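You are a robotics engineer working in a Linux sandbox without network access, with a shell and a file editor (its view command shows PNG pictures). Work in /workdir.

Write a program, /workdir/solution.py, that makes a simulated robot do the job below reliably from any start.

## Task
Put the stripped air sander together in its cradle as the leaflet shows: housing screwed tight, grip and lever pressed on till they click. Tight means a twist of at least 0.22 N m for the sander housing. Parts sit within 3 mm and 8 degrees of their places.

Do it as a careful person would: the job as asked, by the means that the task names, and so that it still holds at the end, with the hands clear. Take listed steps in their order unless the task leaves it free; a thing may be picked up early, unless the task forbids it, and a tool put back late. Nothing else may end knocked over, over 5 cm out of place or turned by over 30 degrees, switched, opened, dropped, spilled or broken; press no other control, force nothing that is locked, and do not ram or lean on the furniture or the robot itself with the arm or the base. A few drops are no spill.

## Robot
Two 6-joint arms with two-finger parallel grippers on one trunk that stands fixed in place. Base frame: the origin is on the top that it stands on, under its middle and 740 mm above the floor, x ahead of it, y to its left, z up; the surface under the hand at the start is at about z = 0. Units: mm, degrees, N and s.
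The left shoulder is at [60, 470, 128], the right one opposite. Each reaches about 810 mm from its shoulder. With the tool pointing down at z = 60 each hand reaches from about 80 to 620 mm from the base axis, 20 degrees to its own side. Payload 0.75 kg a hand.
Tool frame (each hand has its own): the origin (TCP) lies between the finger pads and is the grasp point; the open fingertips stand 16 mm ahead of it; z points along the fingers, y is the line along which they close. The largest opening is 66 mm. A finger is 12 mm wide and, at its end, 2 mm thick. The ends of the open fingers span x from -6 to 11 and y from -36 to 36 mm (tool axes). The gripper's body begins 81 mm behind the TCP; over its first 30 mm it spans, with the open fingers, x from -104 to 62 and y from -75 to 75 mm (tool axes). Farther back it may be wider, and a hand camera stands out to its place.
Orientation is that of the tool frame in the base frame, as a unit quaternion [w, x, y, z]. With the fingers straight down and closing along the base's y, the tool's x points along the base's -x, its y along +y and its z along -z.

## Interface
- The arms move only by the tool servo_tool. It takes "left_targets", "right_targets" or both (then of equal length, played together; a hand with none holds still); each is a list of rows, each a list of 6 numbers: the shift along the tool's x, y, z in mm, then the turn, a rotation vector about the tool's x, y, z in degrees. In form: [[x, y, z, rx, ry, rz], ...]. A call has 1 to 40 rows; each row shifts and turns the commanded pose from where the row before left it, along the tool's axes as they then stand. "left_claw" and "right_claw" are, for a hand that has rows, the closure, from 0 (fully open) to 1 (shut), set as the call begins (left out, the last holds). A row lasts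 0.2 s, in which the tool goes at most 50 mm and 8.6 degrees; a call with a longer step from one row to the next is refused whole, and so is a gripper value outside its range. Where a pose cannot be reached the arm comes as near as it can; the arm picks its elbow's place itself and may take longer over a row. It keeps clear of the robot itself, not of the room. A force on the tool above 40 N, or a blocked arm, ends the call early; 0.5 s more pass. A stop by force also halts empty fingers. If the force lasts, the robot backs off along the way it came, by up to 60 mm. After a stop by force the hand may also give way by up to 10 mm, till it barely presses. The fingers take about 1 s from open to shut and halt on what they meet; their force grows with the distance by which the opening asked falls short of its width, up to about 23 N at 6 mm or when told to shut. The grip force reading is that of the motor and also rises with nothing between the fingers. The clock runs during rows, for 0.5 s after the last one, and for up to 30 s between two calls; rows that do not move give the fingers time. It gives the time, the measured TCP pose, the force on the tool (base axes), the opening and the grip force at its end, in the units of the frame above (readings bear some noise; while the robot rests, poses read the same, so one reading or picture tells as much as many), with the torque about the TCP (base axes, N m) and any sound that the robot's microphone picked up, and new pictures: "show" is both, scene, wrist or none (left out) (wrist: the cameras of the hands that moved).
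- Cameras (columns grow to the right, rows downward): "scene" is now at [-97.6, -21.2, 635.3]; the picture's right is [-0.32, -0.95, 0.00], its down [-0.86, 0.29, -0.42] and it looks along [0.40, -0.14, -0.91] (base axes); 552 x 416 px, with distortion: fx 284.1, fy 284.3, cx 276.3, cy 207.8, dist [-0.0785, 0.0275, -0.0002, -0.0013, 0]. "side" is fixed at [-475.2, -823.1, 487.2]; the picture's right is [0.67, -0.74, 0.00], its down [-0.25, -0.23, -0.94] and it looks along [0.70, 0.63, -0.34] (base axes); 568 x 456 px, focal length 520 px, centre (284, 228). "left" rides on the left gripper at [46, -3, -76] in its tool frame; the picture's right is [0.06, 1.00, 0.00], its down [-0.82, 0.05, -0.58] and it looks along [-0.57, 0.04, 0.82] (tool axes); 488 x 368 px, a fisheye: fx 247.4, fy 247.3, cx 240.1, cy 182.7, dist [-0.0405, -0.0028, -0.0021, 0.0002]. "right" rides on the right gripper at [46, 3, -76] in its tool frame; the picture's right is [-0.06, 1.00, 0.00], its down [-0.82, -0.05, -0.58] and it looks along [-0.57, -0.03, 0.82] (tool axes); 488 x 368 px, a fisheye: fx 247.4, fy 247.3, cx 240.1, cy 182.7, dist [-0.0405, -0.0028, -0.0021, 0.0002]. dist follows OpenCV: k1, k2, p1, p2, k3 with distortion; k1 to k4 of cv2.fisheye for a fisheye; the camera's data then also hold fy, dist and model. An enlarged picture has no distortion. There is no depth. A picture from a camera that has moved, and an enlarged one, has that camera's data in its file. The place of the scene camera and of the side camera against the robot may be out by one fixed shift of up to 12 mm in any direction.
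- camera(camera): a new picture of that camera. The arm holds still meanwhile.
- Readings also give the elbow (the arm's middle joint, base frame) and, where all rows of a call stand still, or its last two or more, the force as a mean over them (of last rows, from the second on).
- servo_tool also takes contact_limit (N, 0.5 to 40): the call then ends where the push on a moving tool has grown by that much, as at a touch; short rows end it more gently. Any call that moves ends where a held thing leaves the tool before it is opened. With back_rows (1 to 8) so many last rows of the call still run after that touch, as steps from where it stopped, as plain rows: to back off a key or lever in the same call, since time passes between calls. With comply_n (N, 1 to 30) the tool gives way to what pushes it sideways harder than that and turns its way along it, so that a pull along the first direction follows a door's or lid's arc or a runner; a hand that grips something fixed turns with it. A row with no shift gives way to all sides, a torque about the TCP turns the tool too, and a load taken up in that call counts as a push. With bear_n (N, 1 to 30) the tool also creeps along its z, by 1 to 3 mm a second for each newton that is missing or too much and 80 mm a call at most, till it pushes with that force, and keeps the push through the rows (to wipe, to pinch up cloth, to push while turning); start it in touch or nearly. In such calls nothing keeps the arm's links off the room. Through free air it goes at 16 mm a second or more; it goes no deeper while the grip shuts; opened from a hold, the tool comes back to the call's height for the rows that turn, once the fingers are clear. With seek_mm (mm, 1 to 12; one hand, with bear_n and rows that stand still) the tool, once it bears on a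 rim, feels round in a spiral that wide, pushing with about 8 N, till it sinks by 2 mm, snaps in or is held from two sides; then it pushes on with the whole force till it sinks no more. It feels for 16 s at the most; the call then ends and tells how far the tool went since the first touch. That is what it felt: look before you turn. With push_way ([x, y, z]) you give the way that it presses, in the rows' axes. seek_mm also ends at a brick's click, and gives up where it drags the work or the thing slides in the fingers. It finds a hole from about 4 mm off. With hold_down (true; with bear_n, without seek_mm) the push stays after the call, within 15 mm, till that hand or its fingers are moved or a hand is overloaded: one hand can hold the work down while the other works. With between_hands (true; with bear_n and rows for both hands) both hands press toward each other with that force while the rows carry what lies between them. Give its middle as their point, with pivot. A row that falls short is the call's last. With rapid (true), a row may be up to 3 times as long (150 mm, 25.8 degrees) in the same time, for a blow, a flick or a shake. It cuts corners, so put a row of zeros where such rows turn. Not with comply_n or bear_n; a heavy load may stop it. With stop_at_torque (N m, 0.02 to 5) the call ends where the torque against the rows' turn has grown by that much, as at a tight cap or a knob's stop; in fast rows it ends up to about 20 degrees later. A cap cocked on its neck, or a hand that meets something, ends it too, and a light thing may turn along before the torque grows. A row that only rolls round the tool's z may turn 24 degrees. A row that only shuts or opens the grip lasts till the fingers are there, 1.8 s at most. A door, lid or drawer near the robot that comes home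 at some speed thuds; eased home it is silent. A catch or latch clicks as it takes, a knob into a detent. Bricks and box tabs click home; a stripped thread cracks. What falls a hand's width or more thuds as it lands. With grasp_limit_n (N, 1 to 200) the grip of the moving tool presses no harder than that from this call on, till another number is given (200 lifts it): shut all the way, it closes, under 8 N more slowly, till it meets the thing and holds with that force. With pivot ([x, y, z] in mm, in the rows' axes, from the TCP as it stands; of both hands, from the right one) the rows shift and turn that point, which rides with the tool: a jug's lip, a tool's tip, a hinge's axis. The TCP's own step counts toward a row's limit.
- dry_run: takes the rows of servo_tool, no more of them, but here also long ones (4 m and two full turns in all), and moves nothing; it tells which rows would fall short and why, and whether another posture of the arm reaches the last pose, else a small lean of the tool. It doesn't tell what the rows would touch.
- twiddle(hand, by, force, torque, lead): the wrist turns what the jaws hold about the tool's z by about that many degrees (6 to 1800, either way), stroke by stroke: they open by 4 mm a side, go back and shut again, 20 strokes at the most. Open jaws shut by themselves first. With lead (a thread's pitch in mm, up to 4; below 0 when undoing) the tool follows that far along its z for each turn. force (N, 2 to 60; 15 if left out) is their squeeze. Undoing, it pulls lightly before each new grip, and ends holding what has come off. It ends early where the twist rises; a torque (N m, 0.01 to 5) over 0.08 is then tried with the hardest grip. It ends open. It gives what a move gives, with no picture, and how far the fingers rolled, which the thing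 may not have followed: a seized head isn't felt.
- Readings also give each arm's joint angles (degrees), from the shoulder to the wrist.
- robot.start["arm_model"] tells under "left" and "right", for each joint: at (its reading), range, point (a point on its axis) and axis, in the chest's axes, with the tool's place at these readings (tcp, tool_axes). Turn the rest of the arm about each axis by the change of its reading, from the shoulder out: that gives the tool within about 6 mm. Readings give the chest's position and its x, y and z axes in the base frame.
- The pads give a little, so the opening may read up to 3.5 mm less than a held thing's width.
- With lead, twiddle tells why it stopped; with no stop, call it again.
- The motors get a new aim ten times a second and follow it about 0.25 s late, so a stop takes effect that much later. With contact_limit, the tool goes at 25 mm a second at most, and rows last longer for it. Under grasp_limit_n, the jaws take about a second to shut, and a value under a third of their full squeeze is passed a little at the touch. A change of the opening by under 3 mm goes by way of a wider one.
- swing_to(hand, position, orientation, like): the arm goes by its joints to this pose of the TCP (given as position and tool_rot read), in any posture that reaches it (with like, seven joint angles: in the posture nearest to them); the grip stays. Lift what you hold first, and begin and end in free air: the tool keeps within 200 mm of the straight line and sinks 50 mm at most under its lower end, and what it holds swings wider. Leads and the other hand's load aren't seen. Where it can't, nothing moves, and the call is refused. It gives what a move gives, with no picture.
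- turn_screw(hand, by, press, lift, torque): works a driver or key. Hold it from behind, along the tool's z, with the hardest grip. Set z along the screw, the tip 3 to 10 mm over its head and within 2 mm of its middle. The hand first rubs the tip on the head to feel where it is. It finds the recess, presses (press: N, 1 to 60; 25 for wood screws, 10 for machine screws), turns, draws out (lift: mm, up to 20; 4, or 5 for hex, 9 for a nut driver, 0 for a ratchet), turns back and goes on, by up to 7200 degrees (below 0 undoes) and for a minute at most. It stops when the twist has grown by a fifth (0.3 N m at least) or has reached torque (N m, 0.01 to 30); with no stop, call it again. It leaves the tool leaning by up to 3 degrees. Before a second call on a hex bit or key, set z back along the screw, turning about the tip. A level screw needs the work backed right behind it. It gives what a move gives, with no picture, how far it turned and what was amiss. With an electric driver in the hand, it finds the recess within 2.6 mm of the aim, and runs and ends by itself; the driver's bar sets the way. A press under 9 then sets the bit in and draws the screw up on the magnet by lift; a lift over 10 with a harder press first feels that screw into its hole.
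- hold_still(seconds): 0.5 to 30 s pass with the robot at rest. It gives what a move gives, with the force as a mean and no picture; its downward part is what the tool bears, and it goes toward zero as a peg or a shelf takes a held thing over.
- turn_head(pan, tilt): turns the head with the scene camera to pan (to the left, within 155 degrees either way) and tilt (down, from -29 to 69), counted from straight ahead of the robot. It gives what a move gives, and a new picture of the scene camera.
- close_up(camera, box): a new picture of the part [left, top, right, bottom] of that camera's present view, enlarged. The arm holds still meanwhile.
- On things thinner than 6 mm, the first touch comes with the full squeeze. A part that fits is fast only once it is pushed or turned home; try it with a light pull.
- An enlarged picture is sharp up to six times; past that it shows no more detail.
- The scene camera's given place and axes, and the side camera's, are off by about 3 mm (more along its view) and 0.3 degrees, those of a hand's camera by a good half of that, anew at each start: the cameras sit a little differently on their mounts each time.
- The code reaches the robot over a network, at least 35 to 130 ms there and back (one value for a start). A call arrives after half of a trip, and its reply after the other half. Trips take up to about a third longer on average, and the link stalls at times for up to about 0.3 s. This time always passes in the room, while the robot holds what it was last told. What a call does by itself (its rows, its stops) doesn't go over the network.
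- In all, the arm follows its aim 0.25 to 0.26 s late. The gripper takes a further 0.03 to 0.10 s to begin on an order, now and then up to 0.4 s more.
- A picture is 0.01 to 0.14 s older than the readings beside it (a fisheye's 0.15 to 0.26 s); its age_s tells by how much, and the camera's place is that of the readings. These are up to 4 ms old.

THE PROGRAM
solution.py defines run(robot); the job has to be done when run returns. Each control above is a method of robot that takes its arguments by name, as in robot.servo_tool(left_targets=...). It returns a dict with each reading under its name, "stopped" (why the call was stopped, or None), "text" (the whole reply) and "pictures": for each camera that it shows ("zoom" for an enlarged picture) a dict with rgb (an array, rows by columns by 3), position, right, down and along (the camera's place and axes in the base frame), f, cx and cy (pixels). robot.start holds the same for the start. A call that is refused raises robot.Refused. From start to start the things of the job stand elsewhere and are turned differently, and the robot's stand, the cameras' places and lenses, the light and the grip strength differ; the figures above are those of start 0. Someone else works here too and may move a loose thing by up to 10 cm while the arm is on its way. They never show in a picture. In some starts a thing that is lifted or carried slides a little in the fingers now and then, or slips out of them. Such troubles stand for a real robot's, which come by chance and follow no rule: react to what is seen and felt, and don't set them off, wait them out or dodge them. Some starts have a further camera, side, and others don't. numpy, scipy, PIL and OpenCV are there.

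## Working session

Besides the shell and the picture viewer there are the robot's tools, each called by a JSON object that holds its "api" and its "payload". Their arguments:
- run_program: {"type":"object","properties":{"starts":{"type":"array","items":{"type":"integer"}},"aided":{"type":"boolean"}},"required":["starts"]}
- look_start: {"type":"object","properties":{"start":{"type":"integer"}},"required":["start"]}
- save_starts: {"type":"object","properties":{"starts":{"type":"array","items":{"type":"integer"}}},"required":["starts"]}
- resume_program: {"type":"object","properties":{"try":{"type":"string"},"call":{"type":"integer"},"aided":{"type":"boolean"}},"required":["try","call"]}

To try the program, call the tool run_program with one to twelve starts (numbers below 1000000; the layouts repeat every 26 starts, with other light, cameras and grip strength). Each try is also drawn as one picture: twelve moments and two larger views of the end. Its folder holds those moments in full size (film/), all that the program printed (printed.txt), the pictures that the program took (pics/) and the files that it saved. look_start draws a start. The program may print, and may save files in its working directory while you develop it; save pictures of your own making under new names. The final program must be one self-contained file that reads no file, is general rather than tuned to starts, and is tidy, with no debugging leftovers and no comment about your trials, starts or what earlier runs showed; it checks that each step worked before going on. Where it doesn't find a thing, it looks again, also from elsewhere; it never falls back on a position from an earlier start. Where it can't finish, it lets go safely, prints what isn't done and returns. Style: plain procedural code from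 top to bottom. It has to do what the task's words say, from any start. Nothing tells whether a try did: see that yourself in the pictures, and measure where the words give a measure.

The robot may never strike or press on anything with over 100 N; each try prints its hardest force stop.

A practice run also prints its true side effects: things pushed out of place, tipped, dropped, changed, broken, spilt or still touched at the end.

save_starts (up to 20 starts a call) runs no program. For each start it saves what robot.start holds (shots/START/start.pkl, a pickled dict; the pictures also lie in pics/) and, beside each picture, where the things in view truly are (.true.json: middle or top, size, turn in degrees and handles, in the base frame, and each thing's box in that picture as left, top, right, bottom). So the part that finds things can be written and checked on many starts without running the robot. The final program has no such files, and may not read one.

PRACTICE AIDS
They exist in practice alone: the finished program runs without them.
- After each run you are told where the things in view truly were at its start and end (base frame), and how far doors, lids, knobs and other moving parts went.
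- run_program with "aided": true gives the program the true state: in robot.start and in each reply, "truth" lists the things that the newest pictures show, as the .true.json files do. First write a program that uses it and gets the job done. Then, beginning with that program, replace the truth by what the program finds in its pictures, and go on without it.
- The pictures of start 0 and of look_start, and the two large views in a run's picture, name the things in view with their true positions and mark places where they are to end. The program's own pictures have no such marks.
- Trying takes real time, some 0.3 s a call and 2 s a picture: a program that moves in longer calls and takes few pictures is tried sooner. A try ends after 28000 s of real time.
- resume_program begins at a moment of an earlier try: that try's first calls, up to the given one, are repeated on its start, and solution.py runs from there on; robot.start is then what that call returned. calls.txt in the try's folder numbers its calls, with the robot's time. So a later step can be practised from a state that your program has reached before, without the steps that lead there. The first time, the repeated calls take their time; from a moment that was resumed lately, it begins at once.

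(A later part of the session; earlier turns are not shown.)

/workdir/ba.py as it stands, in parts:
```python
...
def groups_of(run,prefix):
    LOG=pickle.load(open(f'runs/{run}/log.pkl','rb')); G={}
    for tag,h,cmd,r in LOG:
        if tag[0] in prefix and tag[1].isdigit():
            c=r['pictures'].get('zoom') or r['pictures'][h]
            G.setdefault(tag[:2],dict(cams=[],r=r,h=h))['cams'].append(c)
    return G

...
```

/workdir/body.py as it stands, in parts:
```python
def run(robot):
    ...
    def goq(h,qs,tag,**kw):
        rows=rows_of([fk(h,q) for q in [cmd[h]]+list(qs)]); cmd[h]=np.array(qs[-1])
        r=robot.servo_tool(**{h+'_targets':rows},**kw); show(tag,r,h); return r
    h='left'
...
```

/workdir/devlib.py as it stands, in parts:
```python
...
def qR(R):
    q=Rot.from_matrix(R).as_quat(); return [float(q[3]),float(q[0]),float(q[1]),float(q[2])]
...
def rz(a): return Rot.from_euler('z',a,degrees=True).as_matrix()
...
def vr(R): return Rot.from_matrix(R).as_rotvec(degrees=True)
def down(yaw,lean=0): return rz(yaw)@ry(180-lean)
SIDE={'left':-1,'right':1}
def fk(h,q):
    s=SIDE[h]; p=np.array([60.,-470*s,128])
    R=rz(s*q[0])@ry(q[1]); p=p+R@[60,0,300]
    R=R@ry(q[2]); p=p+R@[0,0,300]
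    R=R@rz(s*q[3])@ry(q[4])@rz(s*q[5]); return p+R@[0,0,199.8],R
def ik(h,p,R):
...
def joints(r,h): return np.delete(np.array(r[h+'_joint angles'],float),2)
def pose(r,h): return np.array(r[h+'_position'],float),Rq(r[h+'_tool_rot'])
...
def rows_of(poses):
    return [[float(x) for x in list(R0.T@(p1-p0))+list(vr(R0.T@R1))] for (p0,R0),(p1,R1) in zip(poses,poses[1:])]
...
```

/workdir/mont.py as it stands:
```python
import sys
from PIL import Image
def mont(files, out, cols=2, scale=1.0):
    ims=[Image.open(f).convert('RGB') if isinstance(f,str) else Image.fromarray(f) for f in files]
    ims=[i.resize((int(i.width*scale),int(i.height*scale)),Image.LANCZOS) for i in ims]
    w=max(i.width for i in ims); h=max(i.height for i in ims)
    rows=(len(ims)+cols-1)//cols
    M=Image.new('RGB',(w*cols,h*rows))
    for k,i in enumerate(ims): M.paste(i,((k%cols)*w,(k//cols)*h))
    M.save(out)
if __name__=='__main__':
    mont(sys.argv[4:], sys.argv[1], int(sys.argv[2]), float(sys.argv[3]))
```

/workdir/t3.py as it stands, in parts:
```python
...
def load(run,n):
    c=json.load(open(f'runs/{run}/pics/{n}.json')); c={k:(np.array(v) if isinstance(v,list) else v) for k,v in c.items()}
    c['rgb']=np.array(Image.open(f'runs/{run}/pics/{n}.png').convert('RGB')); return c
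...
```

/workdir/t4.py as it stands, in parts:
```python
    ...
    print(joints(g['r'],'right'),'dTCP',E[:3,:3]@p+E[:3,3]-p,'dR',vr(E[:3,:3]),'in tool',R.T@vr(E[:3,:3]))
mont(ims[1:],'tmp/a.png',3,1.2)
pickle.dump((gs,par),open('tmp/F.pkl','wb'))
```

{"api": "run_program", "payload": {"starts": [0,3]}}

```text
start 0: the program crashed; ended at 45 s after 53 calls; force stops 0; side effects: none; picture: runs/007_start0/film.png
truly, at the start (base frame, mm): ball bearing middle [185.0, 88.0, 22.0], turned -105.0 degrees; ball bearing middle [205.0, 165.0, 22.0], turned -105.0 degrees; bronze end plate middle [226.0, 242.0, 23.0], turned -75.0 degrees; motor cylinder middle [283.0, 145.0, 29.0], turned -80.0 degrees; slotted rotor middle [262.0, 67.0, 29.0], turned -95.0 degrees; bronze end plate middle [303.0, 222.0, 23.0], turned -145.0 degrees; rotor vane middle [94.0, -171.0, 21.0], turned -122.0 degrees; sander housing middle [336.0, -309.0, 32.0], turned -68.0 degrees; palm grip middle [340.0, -458.0, 24.0], turned -84.0 degrees; paddle lever middle [272.0, -464.0, 36.0], turned -84.0 degrees; lever rest middle [310.0, -461.0, 28.0], turned -84.0 degrees; leaflet middle [550.0, -410.0, 133.0], turned -100.0 degrees; sander foot middle [220.0, -87.0, 47.0], turned -90.0 degrees; vane holder middle [60.0, -225.0, 9.0], turned -122.0 degrees
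truly, at the end (base frame, mm): ball bearing middle [185.0, 88.0, 22.0], turned -105.0 degrees; ball bearing middle [205.0, 165.0, 22.0], turned -105.0 degrees; bronze end plate middle [226.0, 242.0, 23.0], turned -75.0 degrees; motor cylinder middle [283.0, 145.0, 29.0], turned -80.0 degrees; slotted rotor middle [262.0, 67.0, 29.0], turned -95.0 degrees; bronze end plate middle [303.0, 222.0, 23.0], turned -145.0 degrees; rotor vane middle [94.0, -171.0, 21.0], turned -122.0 degrees; sander housing middle [336.0, -309.0, 32.0], turned -68.0 degrees; palm grip middle [340.0, -458.0, 24.0], turned -84.0 degrees; paddle lever middle [272.0, -464.0, 36.0], turned -84.0 degrees; sander foot middle [220.0, -87.0, 47.0], turned -90.0 degrees; motor parts board middle [244.0, 155.0, 9.0], turned -105.0 degrees; lever rest middle [310.0, -461.0, 28.0], turned -84.0 degrees; leaflet middle [550.0, -410.0, 133.0], turned -100.0 degrees; vane holder middle [60.0, -225.0, 9.0], turned -122.0 degrees
Traceback (most recent call last):
  File "solution.py", line 81, in run
    goq(h,[q+A*(1.3-i/16)*(-1)**i for i in range(16)]+[q],'dith1')
    ~~~^^^^^^^^^^^^^^^^^^^^^^^^^^^^^^^^^^^^^^^^^^^^^^^^^^^^^^^^^^^
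  File "solution.py", line 70, in goq
    r=robot.servo_tool(**{h+'_targets':rows},**kw); show(tag,r,h); return r
Refused: row 1 steps farther than a row can; nothing moved

start 3: the program crashed; ended at 41 s after 53 calls; force stops 0; side effects: none; picture: runs/007_start3/film.png
truly, at the start (base frame, mm): ball bearing middle [243.0, 112.0, 22.0], turned -96.0 degrees; ball bearing middle [252.0, 192.0, 22.0], turned -96.0 degrees; bronze end plate middle [260.0, 271.0, 23.0], turned -66.0 degrees; motor cylinder middle [331.0, 183.0, 29.0], turned -71.0 degrees; slotted rotor middle [323.0, 104.0, 29.0], turned -86.0 degrees; bronze end plate middle [340.0, 263.0, 23.0], turned -136.0 degrees; rotor vane middle [150.0, -73.0, 21.0], turned -119.0 degrees; rotor vane middle [134.0, -101.0, 21.0], turned -119.0 degrees; rotor vane middle [119.0, -129.0, 21.0], turned -119.0 degrees; rotor vane middle [103.0, -157.0, 21.0], turned -119.0 degrees; rotor vane middle [87.0, -185.0, 21.0], turned -119.0 degrees; sander housing middle [329.0, -290.0, 32.0], turned -94.0 degrees; palm grip middle [303.0, -441.0, 24.0], turned -69.0 degrees; paddle lever middle [239.0, -464.0, 36.0], turned -69.0 degrees; sander foot middle [270.0, -37.0, 47.0], turned -90.0 degrees; motor parts board middle [292.0, 188.0, 9.0], turned -96.0 degrees
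truly, at the end (base frame, mm): ball bearing middle [243.0, 112.0, 22.0], turned -96.0 degrees; ball bearing middle [252.0, 192.0, 22.0], turned -96.0 degrees; bronze end plate middle [260.0, 271.0, 23.0], turned -66.0 degrees; motor cylinder middle [331.0, 183.0, 29.0], turned -71.0 degrees; slotted rotor middle [323.0, 104.0, 29.0], turned -86.0 degrees; bronze end plate middle [340.0, 263.0, 23.0], turned -136.0 degrees; rotor vane middle [150.0, -73.0, 21.0], turned -119.0 degrees; rotor vane middle [134.0, -101.0, 21.0], turned -119.0 degrees; rotor vane middle [119.0, -129.0, 21.0], turned -119.0 degrees; rotor vane middle [103.0, -157.0, 21.0], turned -119.0 degrees; rotor vane middle [87.0, -185.0, 21.0], turned -119.0 degrees; sander housing middle [329.0, -290.0, 32.0], turned -94.0 degrees; palm grip middle [303.0, -441.0, 24.0], turned -69.0 degrees; paddle lever middle [239.0, -464.0, 36.0], turned -69.0 degrees; sander foot middle [270.0, -37.0, 47.0], turned -90.0 degrees; vane holder middle [119.0, -129.0, 9.0], turned -119.0 degrees
Traceback (most recent call last):
  File "solution.py", line 81, in run
    goq(h,[q+A*(1.3-i/16)*(-1)**i for i in range(16)]+[q],'dith1')
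    ~~~^^^^^^^^^^^^^^^^^^^^^^^^^^^^^^^^^^^^^^^^^^^^^^^^^^^^^^^^^^^
  File "solution.py", line 70, in goq
    r=robot.servo_tool(**{h+'_targets':rows},**kw); show(tag,r,h); return r
Refused: row 1 steps farther than a row can; nothing moved
```

```bash
cd /workdir; python3 - <<'EOF'
s=open('body.py').read()
s=s.replace("""        rows=rows_of([fk(h,q) for q in [cmd[h]]+list(qs)]); cmd[h]=np.array(qs[-1])
""","""        Q=[cmd[h]]
        for q in qs:
            row=rows_of([fk(h,Q[-1]),fk(h,q)])[0]; n=int(max(np.linalg.norm(row[:3])/45,np.linalg.norm(row[3:])/8))+1
            Q+=list(np.linspace(Q[-1],q,n+1)[1:])
        rows=rows_of([fk(h,q) for q in Q]); cmd[h]=np.array(qs[-1])
""")
open('body.py','w').write(s)
EOF
cat devlib.py body.py > solution.py
```

```text
(no output)
```

{"api": "run_program", "payload": {"starts": [0,3]}}

```text
start 0: the program ran to its end; ended at 298 s after 100 calls; force stops 0; side effects: none; picture: runs/008_start0/film.png
truly, at the start (base frame, mm): ball bearing middle [185.0, 88.0, 22.0], turned -105.0 degrees; ball bearing middle [205.0, 165.0, 22.0], turned -105.0 degrees; bronze end plate middle [226.0, 242.0, 23.0], turned -75.0 degrees; motor cylinder middle [283.0, 145.0, 29.0], turned -80.0 degrees; slotted rotor middle [262.0, 67.0, 29.0], turned -95.0 degrees; bronze end plate middle [303.0, 222.0, 23.0], turned -145.0 degrees; rotor vane middle [94.0, -171.0, 21.0], turned -122.0 degrees; sander housing middle [336.0, -309.0, 32.0], turned -68.0 degrees; palm grip middle [340.0, -458.0, 24.0], turned -84.0 degrees; paddle lever middle [272.0, -464.0, 36.0], turned -84.0 degrees; lever rest middle [310.0, -461.0, 28.0], turned -84.0 degrees; leaflet middle [550.0, -410.0, 133.0], turned -100.0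 degrees; sander foot middle [220.0, -87.0, 47.0], turned -90.0 degrees; vane holder middle [60.0, -225.0, 9.0], turned -122.0 degrees
truly, at the end (base frame, mm): ball bearing middle [185.0, 88.0, 22.0], turned -105.0 degrees; ball bearing middle [205.0, 165.0, 22.0], turned -105.0 degrees; bronze end plate middle [226.0, 242.0, 23.0], turned -75.0 degrees; motor cylinder middle [283.0, 145.0, 29.0], turned -80.0 degrees; slotted rotor middle [262.0, 67.0, 29.0], turned -95.0 degrees; bronze end plate middle [303.0, 222.0, 23.0], turned -145.0 degrees; rotor vane middle [94.0, -171.0, 21.0], turned -122.0 degrees; sander housing middle [336.0, -309.0, 32.0], turned -68.0 degrees; palm grip middle [340.0, -458.0, 24.0], turned -84.0 degrees; paddle lever middle [272.0, -464.0, 36.0], turned -84.0 degrees; sander foot middle [220.0, -87.0, 47.0], turned -90.0 degrees; motor parts board middle [244.0, 155.0, 9.0], turned -105.0 degrees; vane holder middle [60.0, -225.0, 9.0], turned -122.0 degrees; lever rest middle [310.0, -461.0, 28.0], turned -84.0 degrees; leaflet middle [550.0, -410.0, 133.0], turned -100.0 degrees

start 3: the program ran to its end; ended at 293 s after 100 calls; force stops 0; side effects: none; picture: runs/008_start3/film.png
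truly, at the start (base frame, mm): ball bearing middle [243.0, 112.0, 22.0], turned -96.0 degrees; ball bearing middle [252.0, 192.0, 22.0], turned -96.0 degrees; bronze end plate middle [260.0, 271.0, 23.0], turned -66.0 degrees; motor cylinder middle [331.0, 183.0, 29.0], turned -71.0 degrees; slotted rotor middle [323.0, 104.0, 29.0], turned -86.0 degrees; bronze end plate middle [340.0, 263.0, 23.0], turned -136.0 degrees; rotor vane middle [150.0, -73.0, 21.0], turned -119.0 degrees; rotor vane middle [134.0, -101.0, 21.0], turned -119.0 degrees; rotor vane middle [119.0, -129.0, 21.0], turned -119.0 degrees; rotor vane middle [103.0, -157.0, 21.0], turned -119.0 degrees; rotor vane middle [87.0, -185.0, 21.0], turned -119.0 degrees; sander housing middle [329.0, -290.0, 32.0], turned -94.0 degrees; palm grip middle [303.0, -441.0, 24.0], turned -69.0 degrees; paddle lever middle [239.0, -464.0, 36.0], turned -69.0 degrees; sander foot middle [270.0, -37.0, 47.0], turned -90.0 degrees; motor parts board middle [292.0, 188.0, 9.0], turned -96.0 degrees
truly, at the end (base frame, mm): ball bearing middle [243.0, 112.0, 22.0], turned -96.0 degrees; ball bearing middle [252.0, 192.0, 22.0], turned -96.0 degrees; bronze end plate middle [260.0, 271.0, 23.0], turned -66.0 degrees; motor cylinder middle [331.0, 183.0, 29.0], turned -71.0 degrees; slotted rotor middle [323.0, 104.0, 29.0], turned -86.0 degrees; bronze end plate middle [340.0, 263.0, 23.0], turned -136.0 degrees; rotor vane middle [150.0, -73.0, 21.0], turned -119.0 degrees; rotor vane middle [134.0, -101.0, 21.0], turned -119.0 degrees; rotor vane middle [119.0, -129.0, 21.0], turned -119.0 degrees; rotor vane middle [103.0, -157.0, 21.0], turned -119.0 degrees; rotor vane middle [87.0, -185.0, 21.0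], turned -119.0 degrees; sander housing middle [329.0, -290.0, 32.0], turned -94.0 degrees; palm grip middle [303.0, -441.0, 24.0], turned -69.0 degrees; paddle lever middle [239.0, -464.0, 36.0], turned -69.0 degrees; sander foot middle [270.0, -37.0, 47.0], turned -90.0 degrees; vane holder middle [119.0, -129.0, 9.0], turned -119.0 degrees
```

```bash
cd /workdir; cat > t5.py <<'EOF'
from devlib import *
import matplotlib; matplotlib.use('Agg'); import matplotlib.pyplot as plt
fig,ax=plt.subplots(2,6,figsize=(20,8))
for row,run in enumerate(['008_start0','008_start3']):
    L=pickle.load(open(f'runs/{run}/log.pkl','rb'))
    D=np.array([joints(r,h)-c for t,h,c,r in L]); D2=np.array([ik(h,*pose(r,h))-c for t,h,c,r in L])
    for j in range(6):
        ax[row,j].plot(D[:,j],'.-',lw=.5); ax[row,j].plot(D2[:,j],'.',ms=3); ax[row,j].grid()
        for i,(t,h,c,r) in enumerate(L):
            if t[0]=='ramp': ax[row,j].plot(i,D[i,j],'r^' if t[1][j]>0 else 'gv')
    print(np.mean(D2-D,0),np.std(D2-D,0))
plt.tight_layout(); plt.savefig('tmp/a.png',dpi=90)
EOF
python3 t5.py; ls -la --time-style=full-iso runs/008_start*/
```

```text
runs/008_start0/:
total 1496
drwxr-xr-x  4 agent agent    4096 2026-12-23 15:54:59.518945936 +0000 .
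drwxr-xr-x 11 agent agent    4096 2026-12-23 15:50:34.974934778 +0000 ..
-rw-r--r--  1 agent agent    2118 1970-01-01 00:00:00.000000000 +0000 calls.txt
drwxr-xr-x  2 agent agent    4096 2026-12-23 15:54:59.486945935 +0000 film
-rw-r--r--  1 agent agent 1301860 1970-01-01 00:00:00.000000000 +0000 film.png
-rw-r--r--  1 agent agent  196907 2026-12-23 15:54:44.988195880 +0000 log.pkl
drwxr-xr-x  2 agent agent    4096 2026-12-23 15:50:35.170383156 +0000 pics
-rw-r--r--  1 agent agent       0 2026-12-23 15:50:35.035463090 +0000 printed.txt
-rw-r--r--  1 agent agent    4522 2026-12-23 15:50:34.370226904 +0000 solution.py

runs/008_start3/:
total 1520
drwxr-xr-x  4 agent agent    4096 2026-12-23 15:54:57.630945856 +0000 .
drwxr-xr-x 11 agent agent    4096 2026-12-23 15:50:34.974934778 +0000 ..
-rw-r--r--  1 agent agent    2115 1970-01-01 00:00:00.000000000 +0000 calls.txt
drwxr-xr-x  2 agent agent    4096 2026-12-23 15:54:57.570945854 +0000 film
-rw-r--r--  1 agent agent 1326906 1970-01-01 00:00:00.000000000 +0000 film.png
-rw-r--r--  1 agent agent  197006 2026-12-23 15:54:43.677328462 +0000 log.pkl
drwxr-xr-x  2 agent agent    4096 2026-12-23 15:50:35.654008882 +0000 pics
-rw-r--r--  1 agent agent       0 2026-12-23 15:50:35.567842191 +0000 printed.txt
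-rw-r--r--  1 agent agent    4522 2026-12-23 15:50:34.981543361 +0000 solution.pyTraceback (most recent call last):
  File "/workdir/t5.py", line 2, in <module>
    import matplotlib; matplotlib.use('Agg'); import matplotlib.pyplot as plt
    ^^^^^^^^^^^^^^^^^
ModuleNotFoundError: No module named 'matplotlib'
```

View /workdir/tmp/a.png

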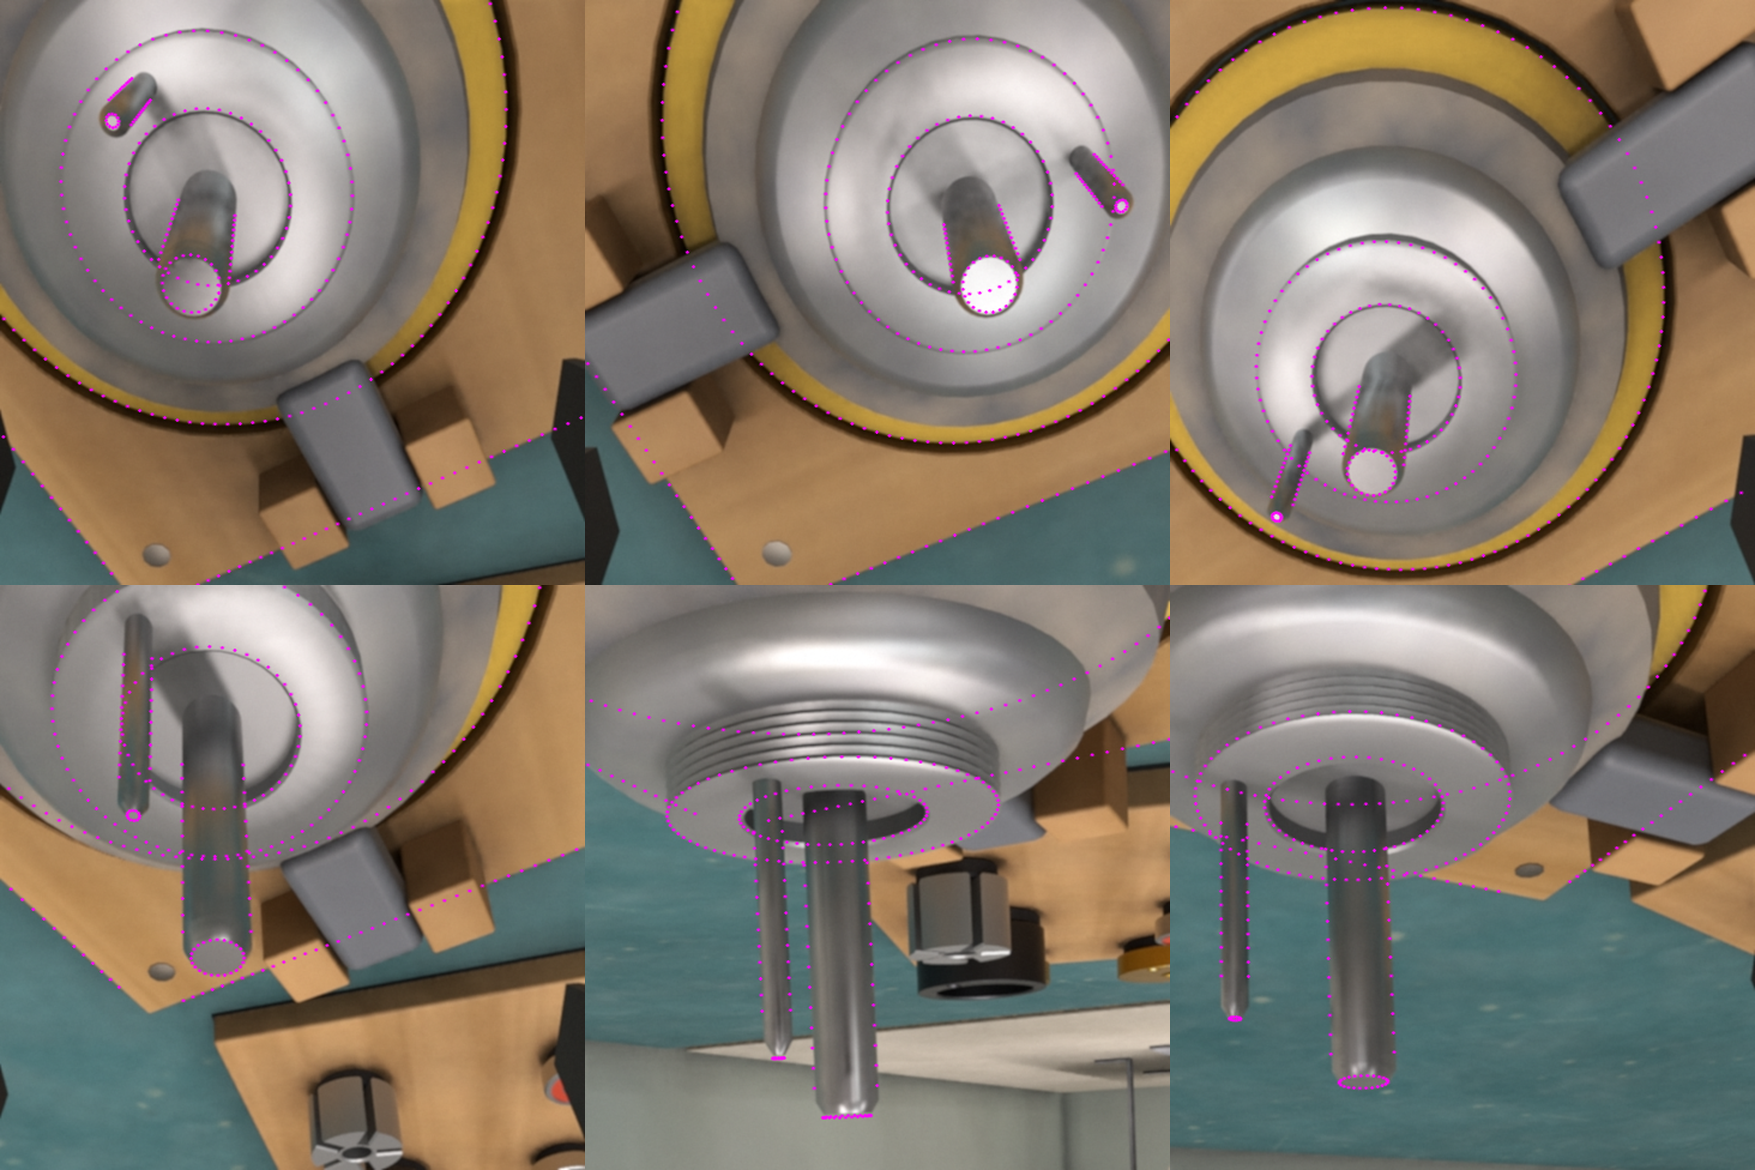

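```bash
cd /workdir; cat > plot.py <<'EOF'
import numpy as np, cv2
from mont import mont
COL=[(0,0,200),(220,100,0),(0,150,0),(200,0,0),(150,0,150),(0,150,150)]
def plot(series,title='',W=520,H=260,lines=True):
    im=np.full((H,W,3),255,np.uint8)
    S=[(np.arange(len(s)),np.asarray(s,float)) if not isinstance(s,tuple) else (np.asarray(s[0],float),np.asarray(s[1],float)) for s in series]
    X=np.concatenate([s[0] for s in S]);Y=np.concatenate([s[1] for s in S]); x0,x1,y0,y1=np.nanmin(X),np.nanmax(X),np.nanmin(Y),np.nanmax(Y)+1e-9
    f=lambda x,y:(int(45+(x-x0)/(x1-x0+1e-9)*(W-55)),int(H-20-(y-y0)/(y1-y0)*(H-40)))
    for (a,b,isy) in((y0,y1,1),(x0,x1,0)):
        st=10**np.floor(np.log10((b-a+1e-9)/3)); st*=5 if (b-a)/st>15 else 2 if (b-a)/st>8 else 1
        for v in np.arange(np.ceil(a/st),np.floor(b/st)+1)*st:
            if isy: cv2.line(im,f(x0,v),f(x1,v),(220,220,220)); cv2.putText(im,f'{v:.3g}',(2,f(x0,v)[1]+4),0,.38,(0,0,0),1,16)
            else: cv2.line(im,f(v,y0),f(v,y1),(220,220,220)); cv2.putText(im,f'{v:.3g}',(f(v,y0)[0]-8,H-5),0,.38,(0,0,0),1,16)
    for k,(x,y) in enumerate(S):
        P=[f(a,b) for a,b in zip(x,y) if np.isfinite(b)]
        for p in P: cv2.circle(im,p,2,COL[k%6],-1,16)
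        if lines is True or (lines and k in lines):
            for p,q in zip(P,P[1:]): cv2.line(im,p,q,COL[k%6],1,16)
    cv2.putText(im,title,(50,13),0,.45,(0,0,0),1,16); return im
EOF
cat > t5.py <<'EOF'
from devlib import *
from plot import *
ims=[]
for row,run in enumerate(['008_start0','008_start3']):
    L=pickle.load(open(f'runs/{run}/log.pkl','rb'))
    D=np.array([joints(r,h)-c for t,h,c,r in L]); D2=np.array([ik(h,*pose(r,h))-c for t,h,c,r in L])
    for j in range(6):
        up=[i for i,(t,h,c,r) in enumerate(L) if t[0]=='ramp' and t[1][j]>0]
        ims.append(plot([D[:,j],D2[:,j],(up,D[up,j])],f'{run} j{j}',lines=[0]))
    print(np.mean(D2-D,0),np.std(D2-D,0))
mont(ims,'tmp/a.png',3)
EOF
python3 t5.py
```

```text
[ 0.   -0.12  0.15 -0.01 -0.07  0.04] [0.03 0.05 0.09 0.07 0.09 0.08]
[ 0.   -0.11  0.14  0.01 -0.06  0.04] [0.04 0.06 0.09 0.06 0.09 0.06]
```

View /workdir/tmp/a.png

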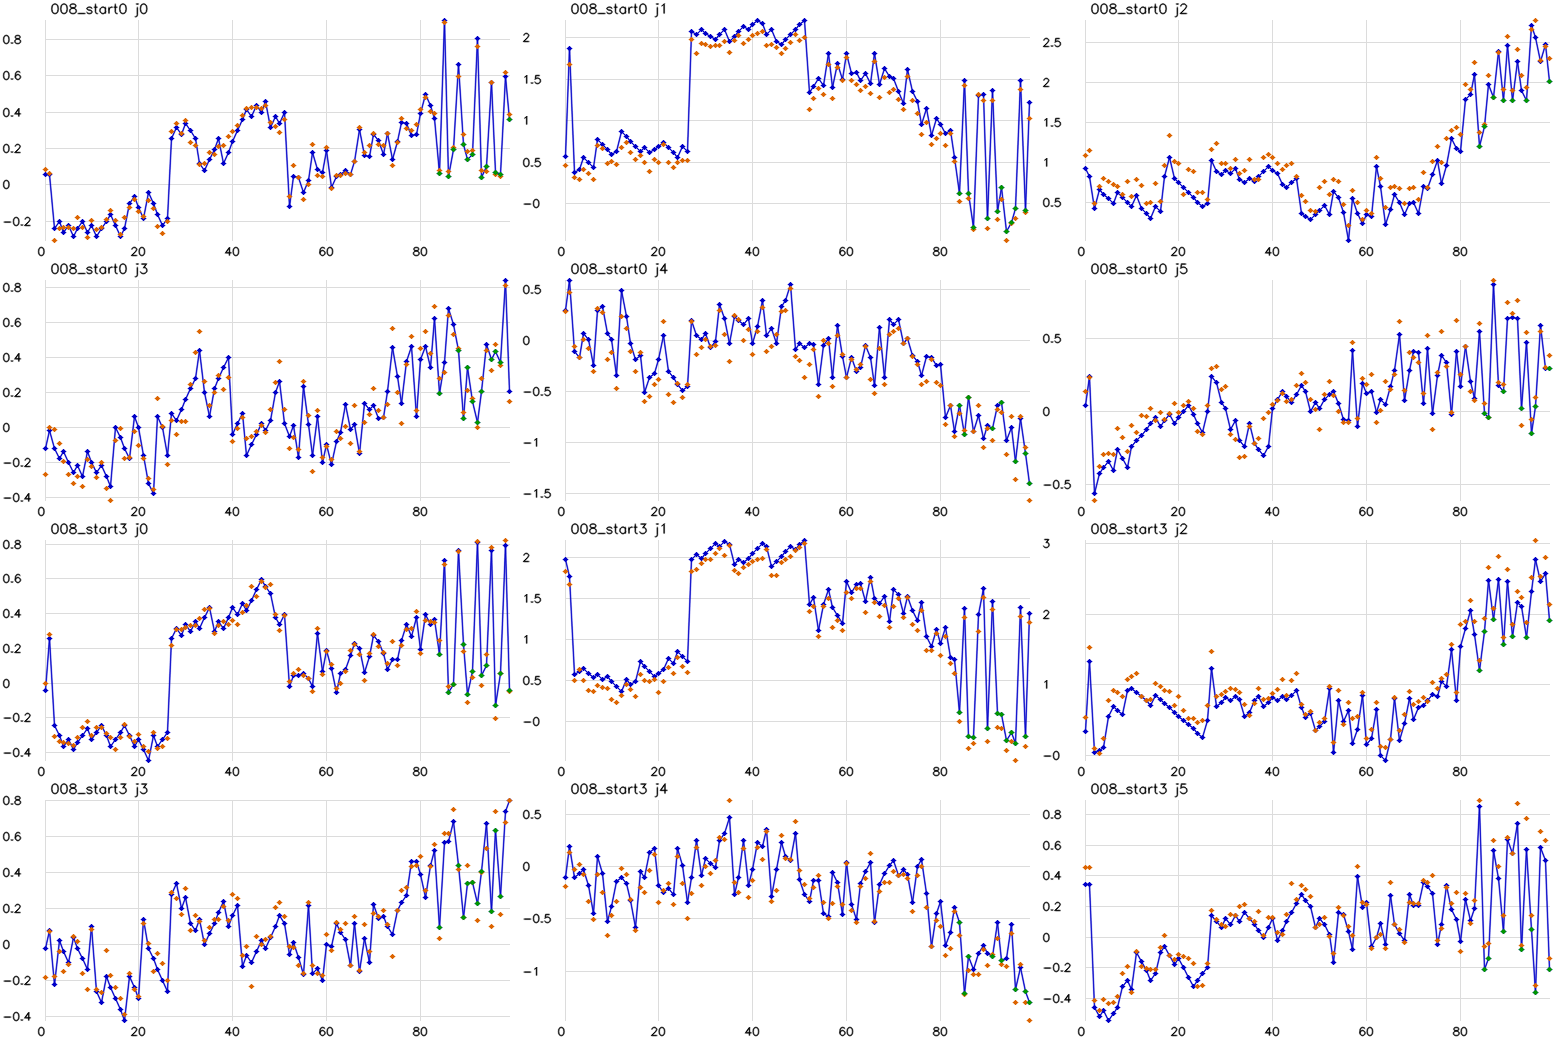

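```bash
cd /workdir; cat > t5.py <<'EOF'
from devlib import *
from plot import *
ims=[]
A=rz(-72)
DD=[]
for row,run in enumerate(['008_start0','008_start3']):
    L=pickle.load(open(f'runs/{run}/log.pkl','rb'))
    D=np.array([list(A.T@(pose(r,h)[0]-fk(h,c)[0]))+list(A.T@vr(pose(r,h)[1]@fk(h,c)[1].T)) for t,h,c,r in L]); DD.append(D)
    print([r['stopped'] for t,h,c,r in L if r['stopped']], set(l.split(':')[0] for t,h,c,r in L for l in r['text'].split('\n')))
    print(np.diff([r['time_s'] for t,h,c,r in L]))
for j in range(6): ims.append(plot([D[:,j] for D in DD],['rad','tan','z','r rad','r tan','r z'][j]))
mont(ims,'tmp/a.png',3)
from scipy.optimize import least_squares
Q=np.array([joints(r,h) for t,h,c,r in L]);P=np.array([pose(r,h)[0] for t,h,c,r in L])
E=np.array([p-fk(h,q)[0] for p,q in zip(P,Q)])@A; print(E.mean(0),E.std(0))
EOF
python3 t5.py
```

```text
[] {'head pan, tilt', 'right_grasp_force', 'left_finger_gap', "left joints allow a turn about the tool's z of", 'left_moment', 'left_elbow', 'right_position', 'chest position', 'left_position', 'left_force', 'right_tool_rot', 'chest axes', 'right_elbow', 'left_tool_rot', 'right_joint angles', 'left_joint angles', 'right_finger_gap', 'time_s', 'right_force', 'right_moment', 'left_grasp_force'}
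[1.2 1.2 0.8 0.8 0.8 0.7 0.8 0.8 0.8 0.8 0.8 0.9 0.8 0.7 0.8 0.8 0.8 0.8 0.8 0.9 0.7 0.8 0.8 0.8 0.8 0.8 1.2 0.7 1.  0.8 0.8 0.8 0.8 0.8 0.8 0.8 0.8 0.7 0.8 0.8 0.8 0.8 0.8 0.7 0.8 0.8 0.8 0.8 0.8
 0.8 0.7 5.  4.8 4.8 4.8 4.8 4.8 5.  4.8 4.8 4.8 4.9 5.  4.8 4.9 4.8 4.8 7.2 7.2 7.2 7.2 7.2 7.3 7.2 7.2 7.2 7.2 7.2 7.2 7.2 7.2 7.2 7.2 3.8 3.8 3.8 3.7 3.8 3.8 3.8 3.8 3.8 3.8 3.8 3.8 3.8 3.8 3.8
 3.8]
[] {'head pan, tilt', 'right_grasp_force', 'left_finger_gap', "left joints allow a turn about the tool's z of", 'left_moment', 'left_elbow', 'right_position', 'chest position', 'left_position', 'left_force', 'right_tool_rot', 'chest axes', 'right_elbow', 'left_tool_rot', 'right_joint angles', 'left_joint angles', 'right_finger_gap', 'time_s', 'right_force', 'right_moment', 'left_grasp_force'}
[1.1 1.2 0.7 0.8 0.7 0.8 0.7 0.8 0.7 0.8 0.7 0.8 0.7 0.8 0.7 0.8 0.7 0.8 0.7 0.8 0.7 0.8 0.7 0.8 0.8 0.7 1.1 0.8 0.7 0.8 0.7 0.8 0.7 0.8 0.8 0.7 0.8 0.7 0.8 0.7 0.9 0.7 0.8 0.7 0.8 0.7 0.8 0.7 0.8
 0.9 0.8 4.9 4.8 4.8 4.7 4.9 4.8 4.9 4.8 4.7 4.8 4.8 5.  4.8 4.7 4.8 4.7 7.2 7.2 7.1 7.2 7.2 7.1 7.2 7.2 7.2 7.3 7.2 7.1 7.3 7.2 7.1 7.2 3.7 3.8 3.8 3.7 3.9 3.7 3.8 3.8 3.7 3.8 3.7 3.8 3.8 3.7 3.8
 3.7]Traceback (most recent call last):
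  File "/workdir/t5.py", line 15, in <module>
    E=np.array([p-fk(h,q)[0] for p,q in zip(P,Q)])@A; print(E.mean(0),E.std(0))
                     ^
NameError: name 'h' is not defined
```

View /workdir/tmp/a.png

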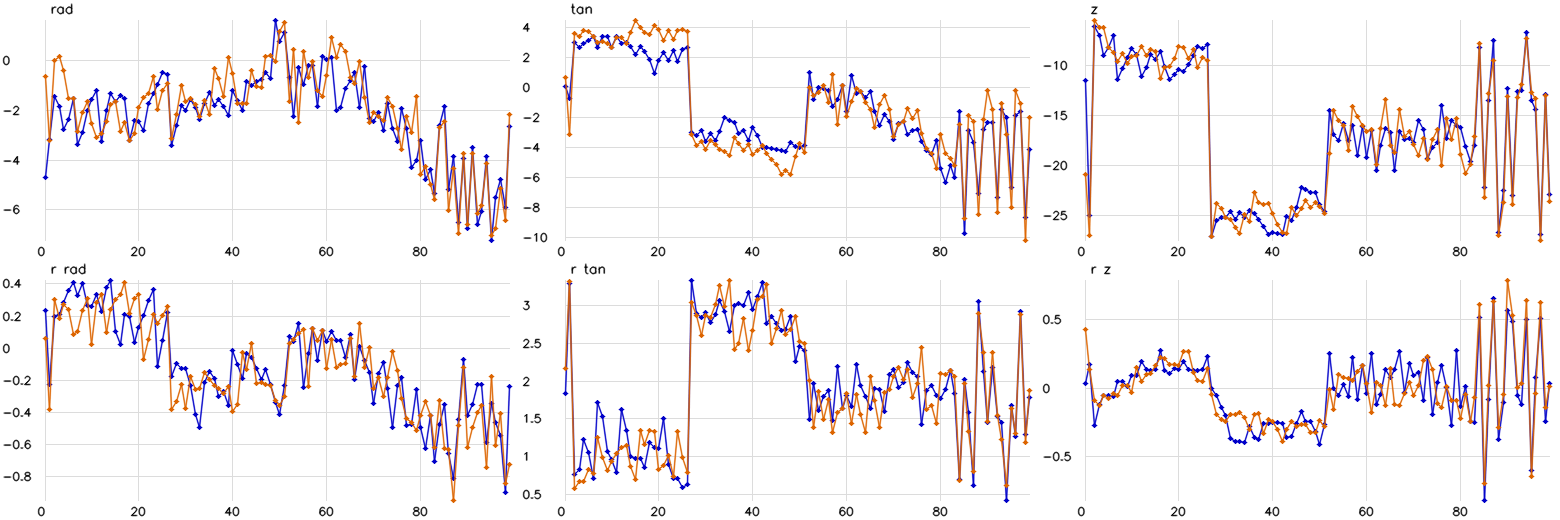

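```bash
cd /workdir; cat > body.py <<'EOF'
def run(robot):
    LOG=[]; cmd={}; H=('left','right')
    def show(tag,r):
        LOG.append((tag,{h:cmd[h].copy() for h in cmd},{k:v for k,v in r.items() if k not in('truth',)}))
    def swing(h,p,R):
        cmd[h]=ik(h,np.array(p,float),R)
        r=robot.swing_to(hand=h,position=[float(x) for x in p],orientation=qR(R)); return r
    def goq(dqs,tag,**kw):
        a={}
        for h in H:
            Q=[cmd[h]]+[q0[h]+d for d in dqs]; a[h+'_targets']=rows_of([fk(h,q) for q in Q]); cmd[h]=Q[-1]
        r=robot.servo_tool(**a,**kw); show(tag,r); return r
    def raw(rows,tag,**kw):
        r=robot.servo_tool(left_targets=rows,right_targets=rows,**kw); show(tag,r)
    swing('right',[230,-150,170],down(62,0)); swing('left',[300,30,170],down(-61,18)); q0=dict(cmd)
    o=np.ones(6)
    for k in range(4): raw([[0]*6]*2,'zero')
    for k in range(10): raw([[0,0,.001*(-1)**k,0,0,0]],'tiny')
    for k in range(10): raw([[0,0,.05*(-1)**k,0,0,0]],'.05')
    for k in range(10): raw([[0,0,.3*(-1)**k,0,0,0]],'.3')
    for k in range(10): raw([[0,0,.3*(-1)**k,0,0,0]]+[[0]*6]*3,'.3z')
    for k in range(6): raw([[0,0,.3*(-1)**k,0,0,0]],'.3h'); show('hold',robot.hold_still(seconds=1))
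    for k in range(10): raw([[0,0,0,0,0,.5*(-1)**k]],'roll')
    for k in range(10): raw([[0,0,.3*(-1)**k,0,0,0]],'.3c',contact_limit=20)
    for k in range(10): goq([-2*o,-2*o,-o,0*o],'fast')
    for k in range(10): goq([-2*o,-2*o]+[-2*o*t**2 for t in np.linspace(1,0,8)],'slow')
    for k in range(8):
        for h in H: swing(h,*fk(h,q0[h]))
        show('swing',robot.hold_still(seconds=.5))
    pickle.dump(LOG,open('log.pkl','wb'))
EOF
cat devlib.py body.py > solution.py
cat > t5.py <<'EOF'
from devlib import *
from plot import *
import sys
ims=[]
L=pickle.load(open(f'runs/{sys.argv[1]}/log.pkl','rb'))
tags=[t for t,c,r in L]; print([(i,t) for i,t in enumerate(tags) if t not in tags[:i]])
for j in range(6): ims.append(plot([np.array([ik(h,*pose(r,h))-c[h] for t,c,r in L])[:,j] for h in('left','right')],f'q{j}'))
for j in range(3): ims.append(plot([np.array([rz(-SIDE[h]*c[h][0])@(pose(r,h)[0]-fk(h,c[h])[0]) for t,c,r in L])[:,j] for h in('left','right')],f'p{j}'))
mont(ims,'tmp/a.png',3); print(np.diff([r['time_s'] for t,c,r in L])[-9:])
EOF
```

```text
(no output)
```

{"api": "run_program", "payload": {"starts": [0]}}

```text
start 0: the program ran to its end; ended at 136 s after 122 calls; force stops 0; side effects: none; picture: runs/009_start0/film.png
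truly, at the start (base frame, mm): ball bearing middle [185.0, 88.0, 22.0], turned -105.0 degrees; ball bearing middle [205.0, 165.0, 22.0], turned -105.0 degrees; bronze end plate middle [226.0, 242.0, 23.0], turned -75.0 degrees; motor cylinder middle [283.0, 145.0, 29.0], turned -80.0 degrees; slotted rotor middle [262.0, 67.0, 29.0], turned -95.0 degrees; bronze end plate middle [303.0, 222.0, 23.0], turned -145.0 degrees; rotor vane middle [94.0, -171.0, 21.0], turned -122.0 degrees; sander housing middle [336.0, -309.0, 32.0], turned -68.0 degrees; palm grip middle [340.0, -458.0, 24.0], turned -84.0 degrees; paddle lever middle [272.0, -464.0, 36.0], turned -84.0 degrees; lever rest middle [310.0, -461.0, 28.0], turned -84.0 degrees; leaflet middle [550.0, -410.0, 133.0], turned -100.0 degrees; sander foot middle [220.0, -87.0, 47.0], turned -90.0 degrees; vane holder middle [60.0, -225.0, 9.0], turned -122.0 degrees
truly, at the end (base frame, mm): ball bearing middle [185.0, 88.0, 22.0], turned -105.0 degrees; ball bearing middle [205.0, 165.0, 22.0], turned -105.0 degrees; bronze end plate middle [226.0, 242.0, 23.0], turned -75.0 degrees; motor cylinder middle [283.0, 145.0, 29.0], turned -80.0 degrees; slotted rotor middle [262.0, 67.0, 29.0], turned -95.0 degrees; bronze end plate middle [303.0, 222.0, 23.0], turned -145.0 degrees; rotor vane middle [94.0, -171.0, 21.0], turned -122.0 degrees; rotor vane middle [77.0, -198.0, 21.0], turned -122.0 degrees; rotor vane middle [60.0, -225.0, 21.0], turned -122.0 degrees; sander housing middle [336.0, -309.0, 32.0], turned -68.0 degrees; palm grip middle [340.0, -458.0, 24.0], turned -84.0 degrees; paddle lever middle [272.0, -464.0, 36.0], turned -84.0 degrees; sander foot middle [220.0, -87.0, 47.0], turned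 -90.0 degrees; motor parts board middle [244.0, 155.0, 9.0], turned -105.0 degrees; vane holder middle [60.0, -225.0, 9.0], turned -122.0 degrees; lever rest middle [310.0, -461.0, 28.0], turned -84.0 degrees
```

```bash
cd /workdir; python3 t5.py 009_start0
```

```text
[(0, 'zero'), (4, 'tiny'), (14, '.05'), (24, '.3'), (34, '.3z'), (44, '.3h'), (45, 'hold'), (56, 'roll'), (66, '.3c'), (76, 'fast'), (86, 'slow'), (96, 'swing')]
[2.6 2.7 2.6 2.7 2.6 2.7 2.6 2.7 2.6]
```

View /workdir/tmp/a.png

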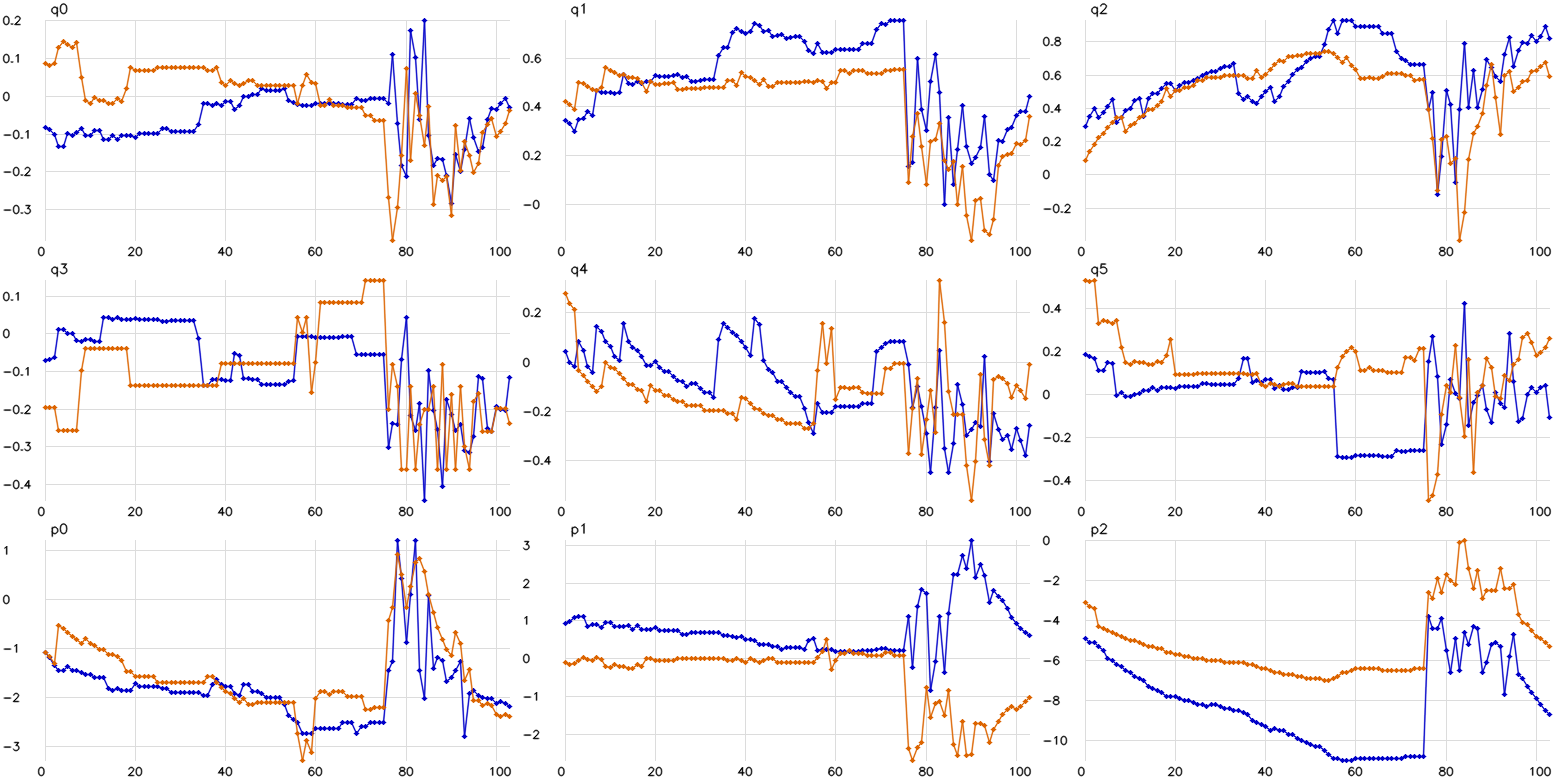

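```bash
cd /workdir; python3 - <<'EOF'
s=open('body.py').read()
s=s[:s.index("    swing('right',[230")]+'''    def cart(ds,tag,**kw):
        a={}
        for h in H:
            p,R=fk(h,cmd[h]); A=rz(SIDE[h]*q0[h][0]); P=[(p,R)]
            for d in ds: P.append((P[-1][0]+A@d,R))
            a[h+'_targets']=rows_of(P); cmd[h]=ik(h,*P[-1])
        r=robot.servo_tool(**a,**kw); show(tag,r); return r
    for way in ([0,0,-1.],[0,1.,0],[1.,0,0]):
        w=np.array(way)
        swing('right',np.array([230,-170,250 if w[2] else 180])-rz(62)@w*[50,50,0],down(62,0)); swing('left',np.array([310,50,250 if w[2] else 180])-rz(-61)@w*[50,50,0],down(-61,18)); q0=dict(cmd)
        cart([w*4]*5,'pre')
        for st in (.2,.5,1.):
            for k in range(10): cart([w*st],f'{way} {st}')
        for st in (.1,.25,.5):
            for k in range(7): cart([w*st]*8,f'{way} 8x{st}')
    pickle.dump(LOG,open('log.pkl','wb'))
'''
open('body.py','w').write(s)
EOF
cat devlib.py body.py > solution.py
```

```text
(no output)
```

{"api": "run_program", "payload": {"starts": [0]}}

```text
start 0: the program ran to its end; ended at 221 s after 162 calls; force stops 0; side effects: none; picture: runs/010_start0/film.png
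truly, at the start (base frame, mm): ball bearing middle [185.0, 88.0, 22.0], turned -105.0 degrees; ball bearing middle [205.0, 165.0, 22.0], turned -105.0 degrees; bronze end plate middle [226.0, 242.0, 23.0], turned -75.0 degrees; motor cylinder middle [283.0, 145.0, 29.0], turned -80.0 degrees; slotted rotor middle [262.0, 67.0, 29.0], turned -95.0 degrees; bronze end plate middle [303.0, 222.0, 23.0], turned -145.0 degrees; rotor vane middle [94.0, -171.0, 21.0], turned -122.0 degrees; sander housing middle [336.0, -309.0, 32.0], turned -68.0 degrees; palm grip middle [340.0, -458.0, 24.0], turned -84.0 degrees; paddle lever middle [272.0, -464.0, 36.0], turned -84.0 degrees; lever rest middle [310.0, -461.0, 28.0], turned -84.0 degrees; leaflet middle [550.0, -410.0, 133.0], turned -100.0 degrees; sander foot middle [220.0, -87.0, 47.0], turned -90.0 degrees; vane holder middle [60.0, -225.0, 9.0], turned -122.0 degrees
truly, at the end (base frame, mm): ball bearing middle [185.0, 88.0, 22.0], turned -105.0 degrees; ball bearing middle [205.0, 165.0, 22.0], turned -105.0 degrees; bronze end plate middle [226.0, 242.0, 23.0], turned -75.0 degrees; motor cylinder middle [283.0, 145.0, 29.0], turned -80.0 degrees; slotted rotor middle [262.0, 67.0, 29.0], turned -95.0 degrees; bronze end plate middle [303.0, 222.0, 23.0], turned -145.0 degrees; rotor vane middle [94.0, -171.0, 21.0], turned -122.0 degrees; rotor vane middle [77.0, -198.0, 21.0], turned -122.0 degrees; rotor vane middle [60.0, -225.0, 21.0], turned -122.0 degrees; sander housing middle [336.0, -309.0, 32.0], turned -68.0 degrees; palm grip middle [340.0, -458.0, 24.0], turned -84.0 degrees; paddle lever middle [272.0, -464.0, 36.0], turned -84.0 degrees; sander foot middle [220.0, -87.0, 47.0], turned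 -90.0 degrees; motor parts board middle [244.0, 155.0, 9.0], turned -105.0 degrees; vane holder middle [60.0, -225.0, 9.0], turned -122.0 degrees; lever rest middle [310.0, -461.0, 28.0], turned -84.0 degrees
```

```bash
cd /workdir; sed -i 's/ik(h,\*pose(r,h))-c\[h\]/joints(r,h)-c[h]/' t5.py; python3 t5.py 010_start0
```

```text
[(0, 'pre'), (1, '[0, 0, -1.0] 0.2'), (11, '[0, 0, -1.0] 0.5'), (21, '[0, 0, -1.0] 1.0'), (31, '[0, 0, -1.0] 8x0.1'), (38, '[0, 0, -1.0] 8x0.25'), (45, '[0, 0, -1.0] 8x0.5'), (53, '[0, 1.0, 0] 0.2'), (63, '[0, 1.0, 0] 0.5'), (73, '[0, 1.0, 0] 1.0'), (83, '[0, 1.0, 0] 8x0.1'), (90, '[0, 1.0, 0] 8x0.25'), (97, '[0, 1.0, 0] 8x0.5'), (105, '[1.0, 0, 0] 0.2'), (115, '[1.0, 0, 0] 0.5'), (125, '[1.0, 0, 0] 1.0'), (135, '[1.0, 0, 0] 8x0.1'), (142, '[1.0, 0, 0] 8x0.25'), (149, '[1.0, 0, 0] 8x0.5')]
[2.2 2.2 2.2 2.1 2.2 2.2 2.2 2.2 2.2]
```

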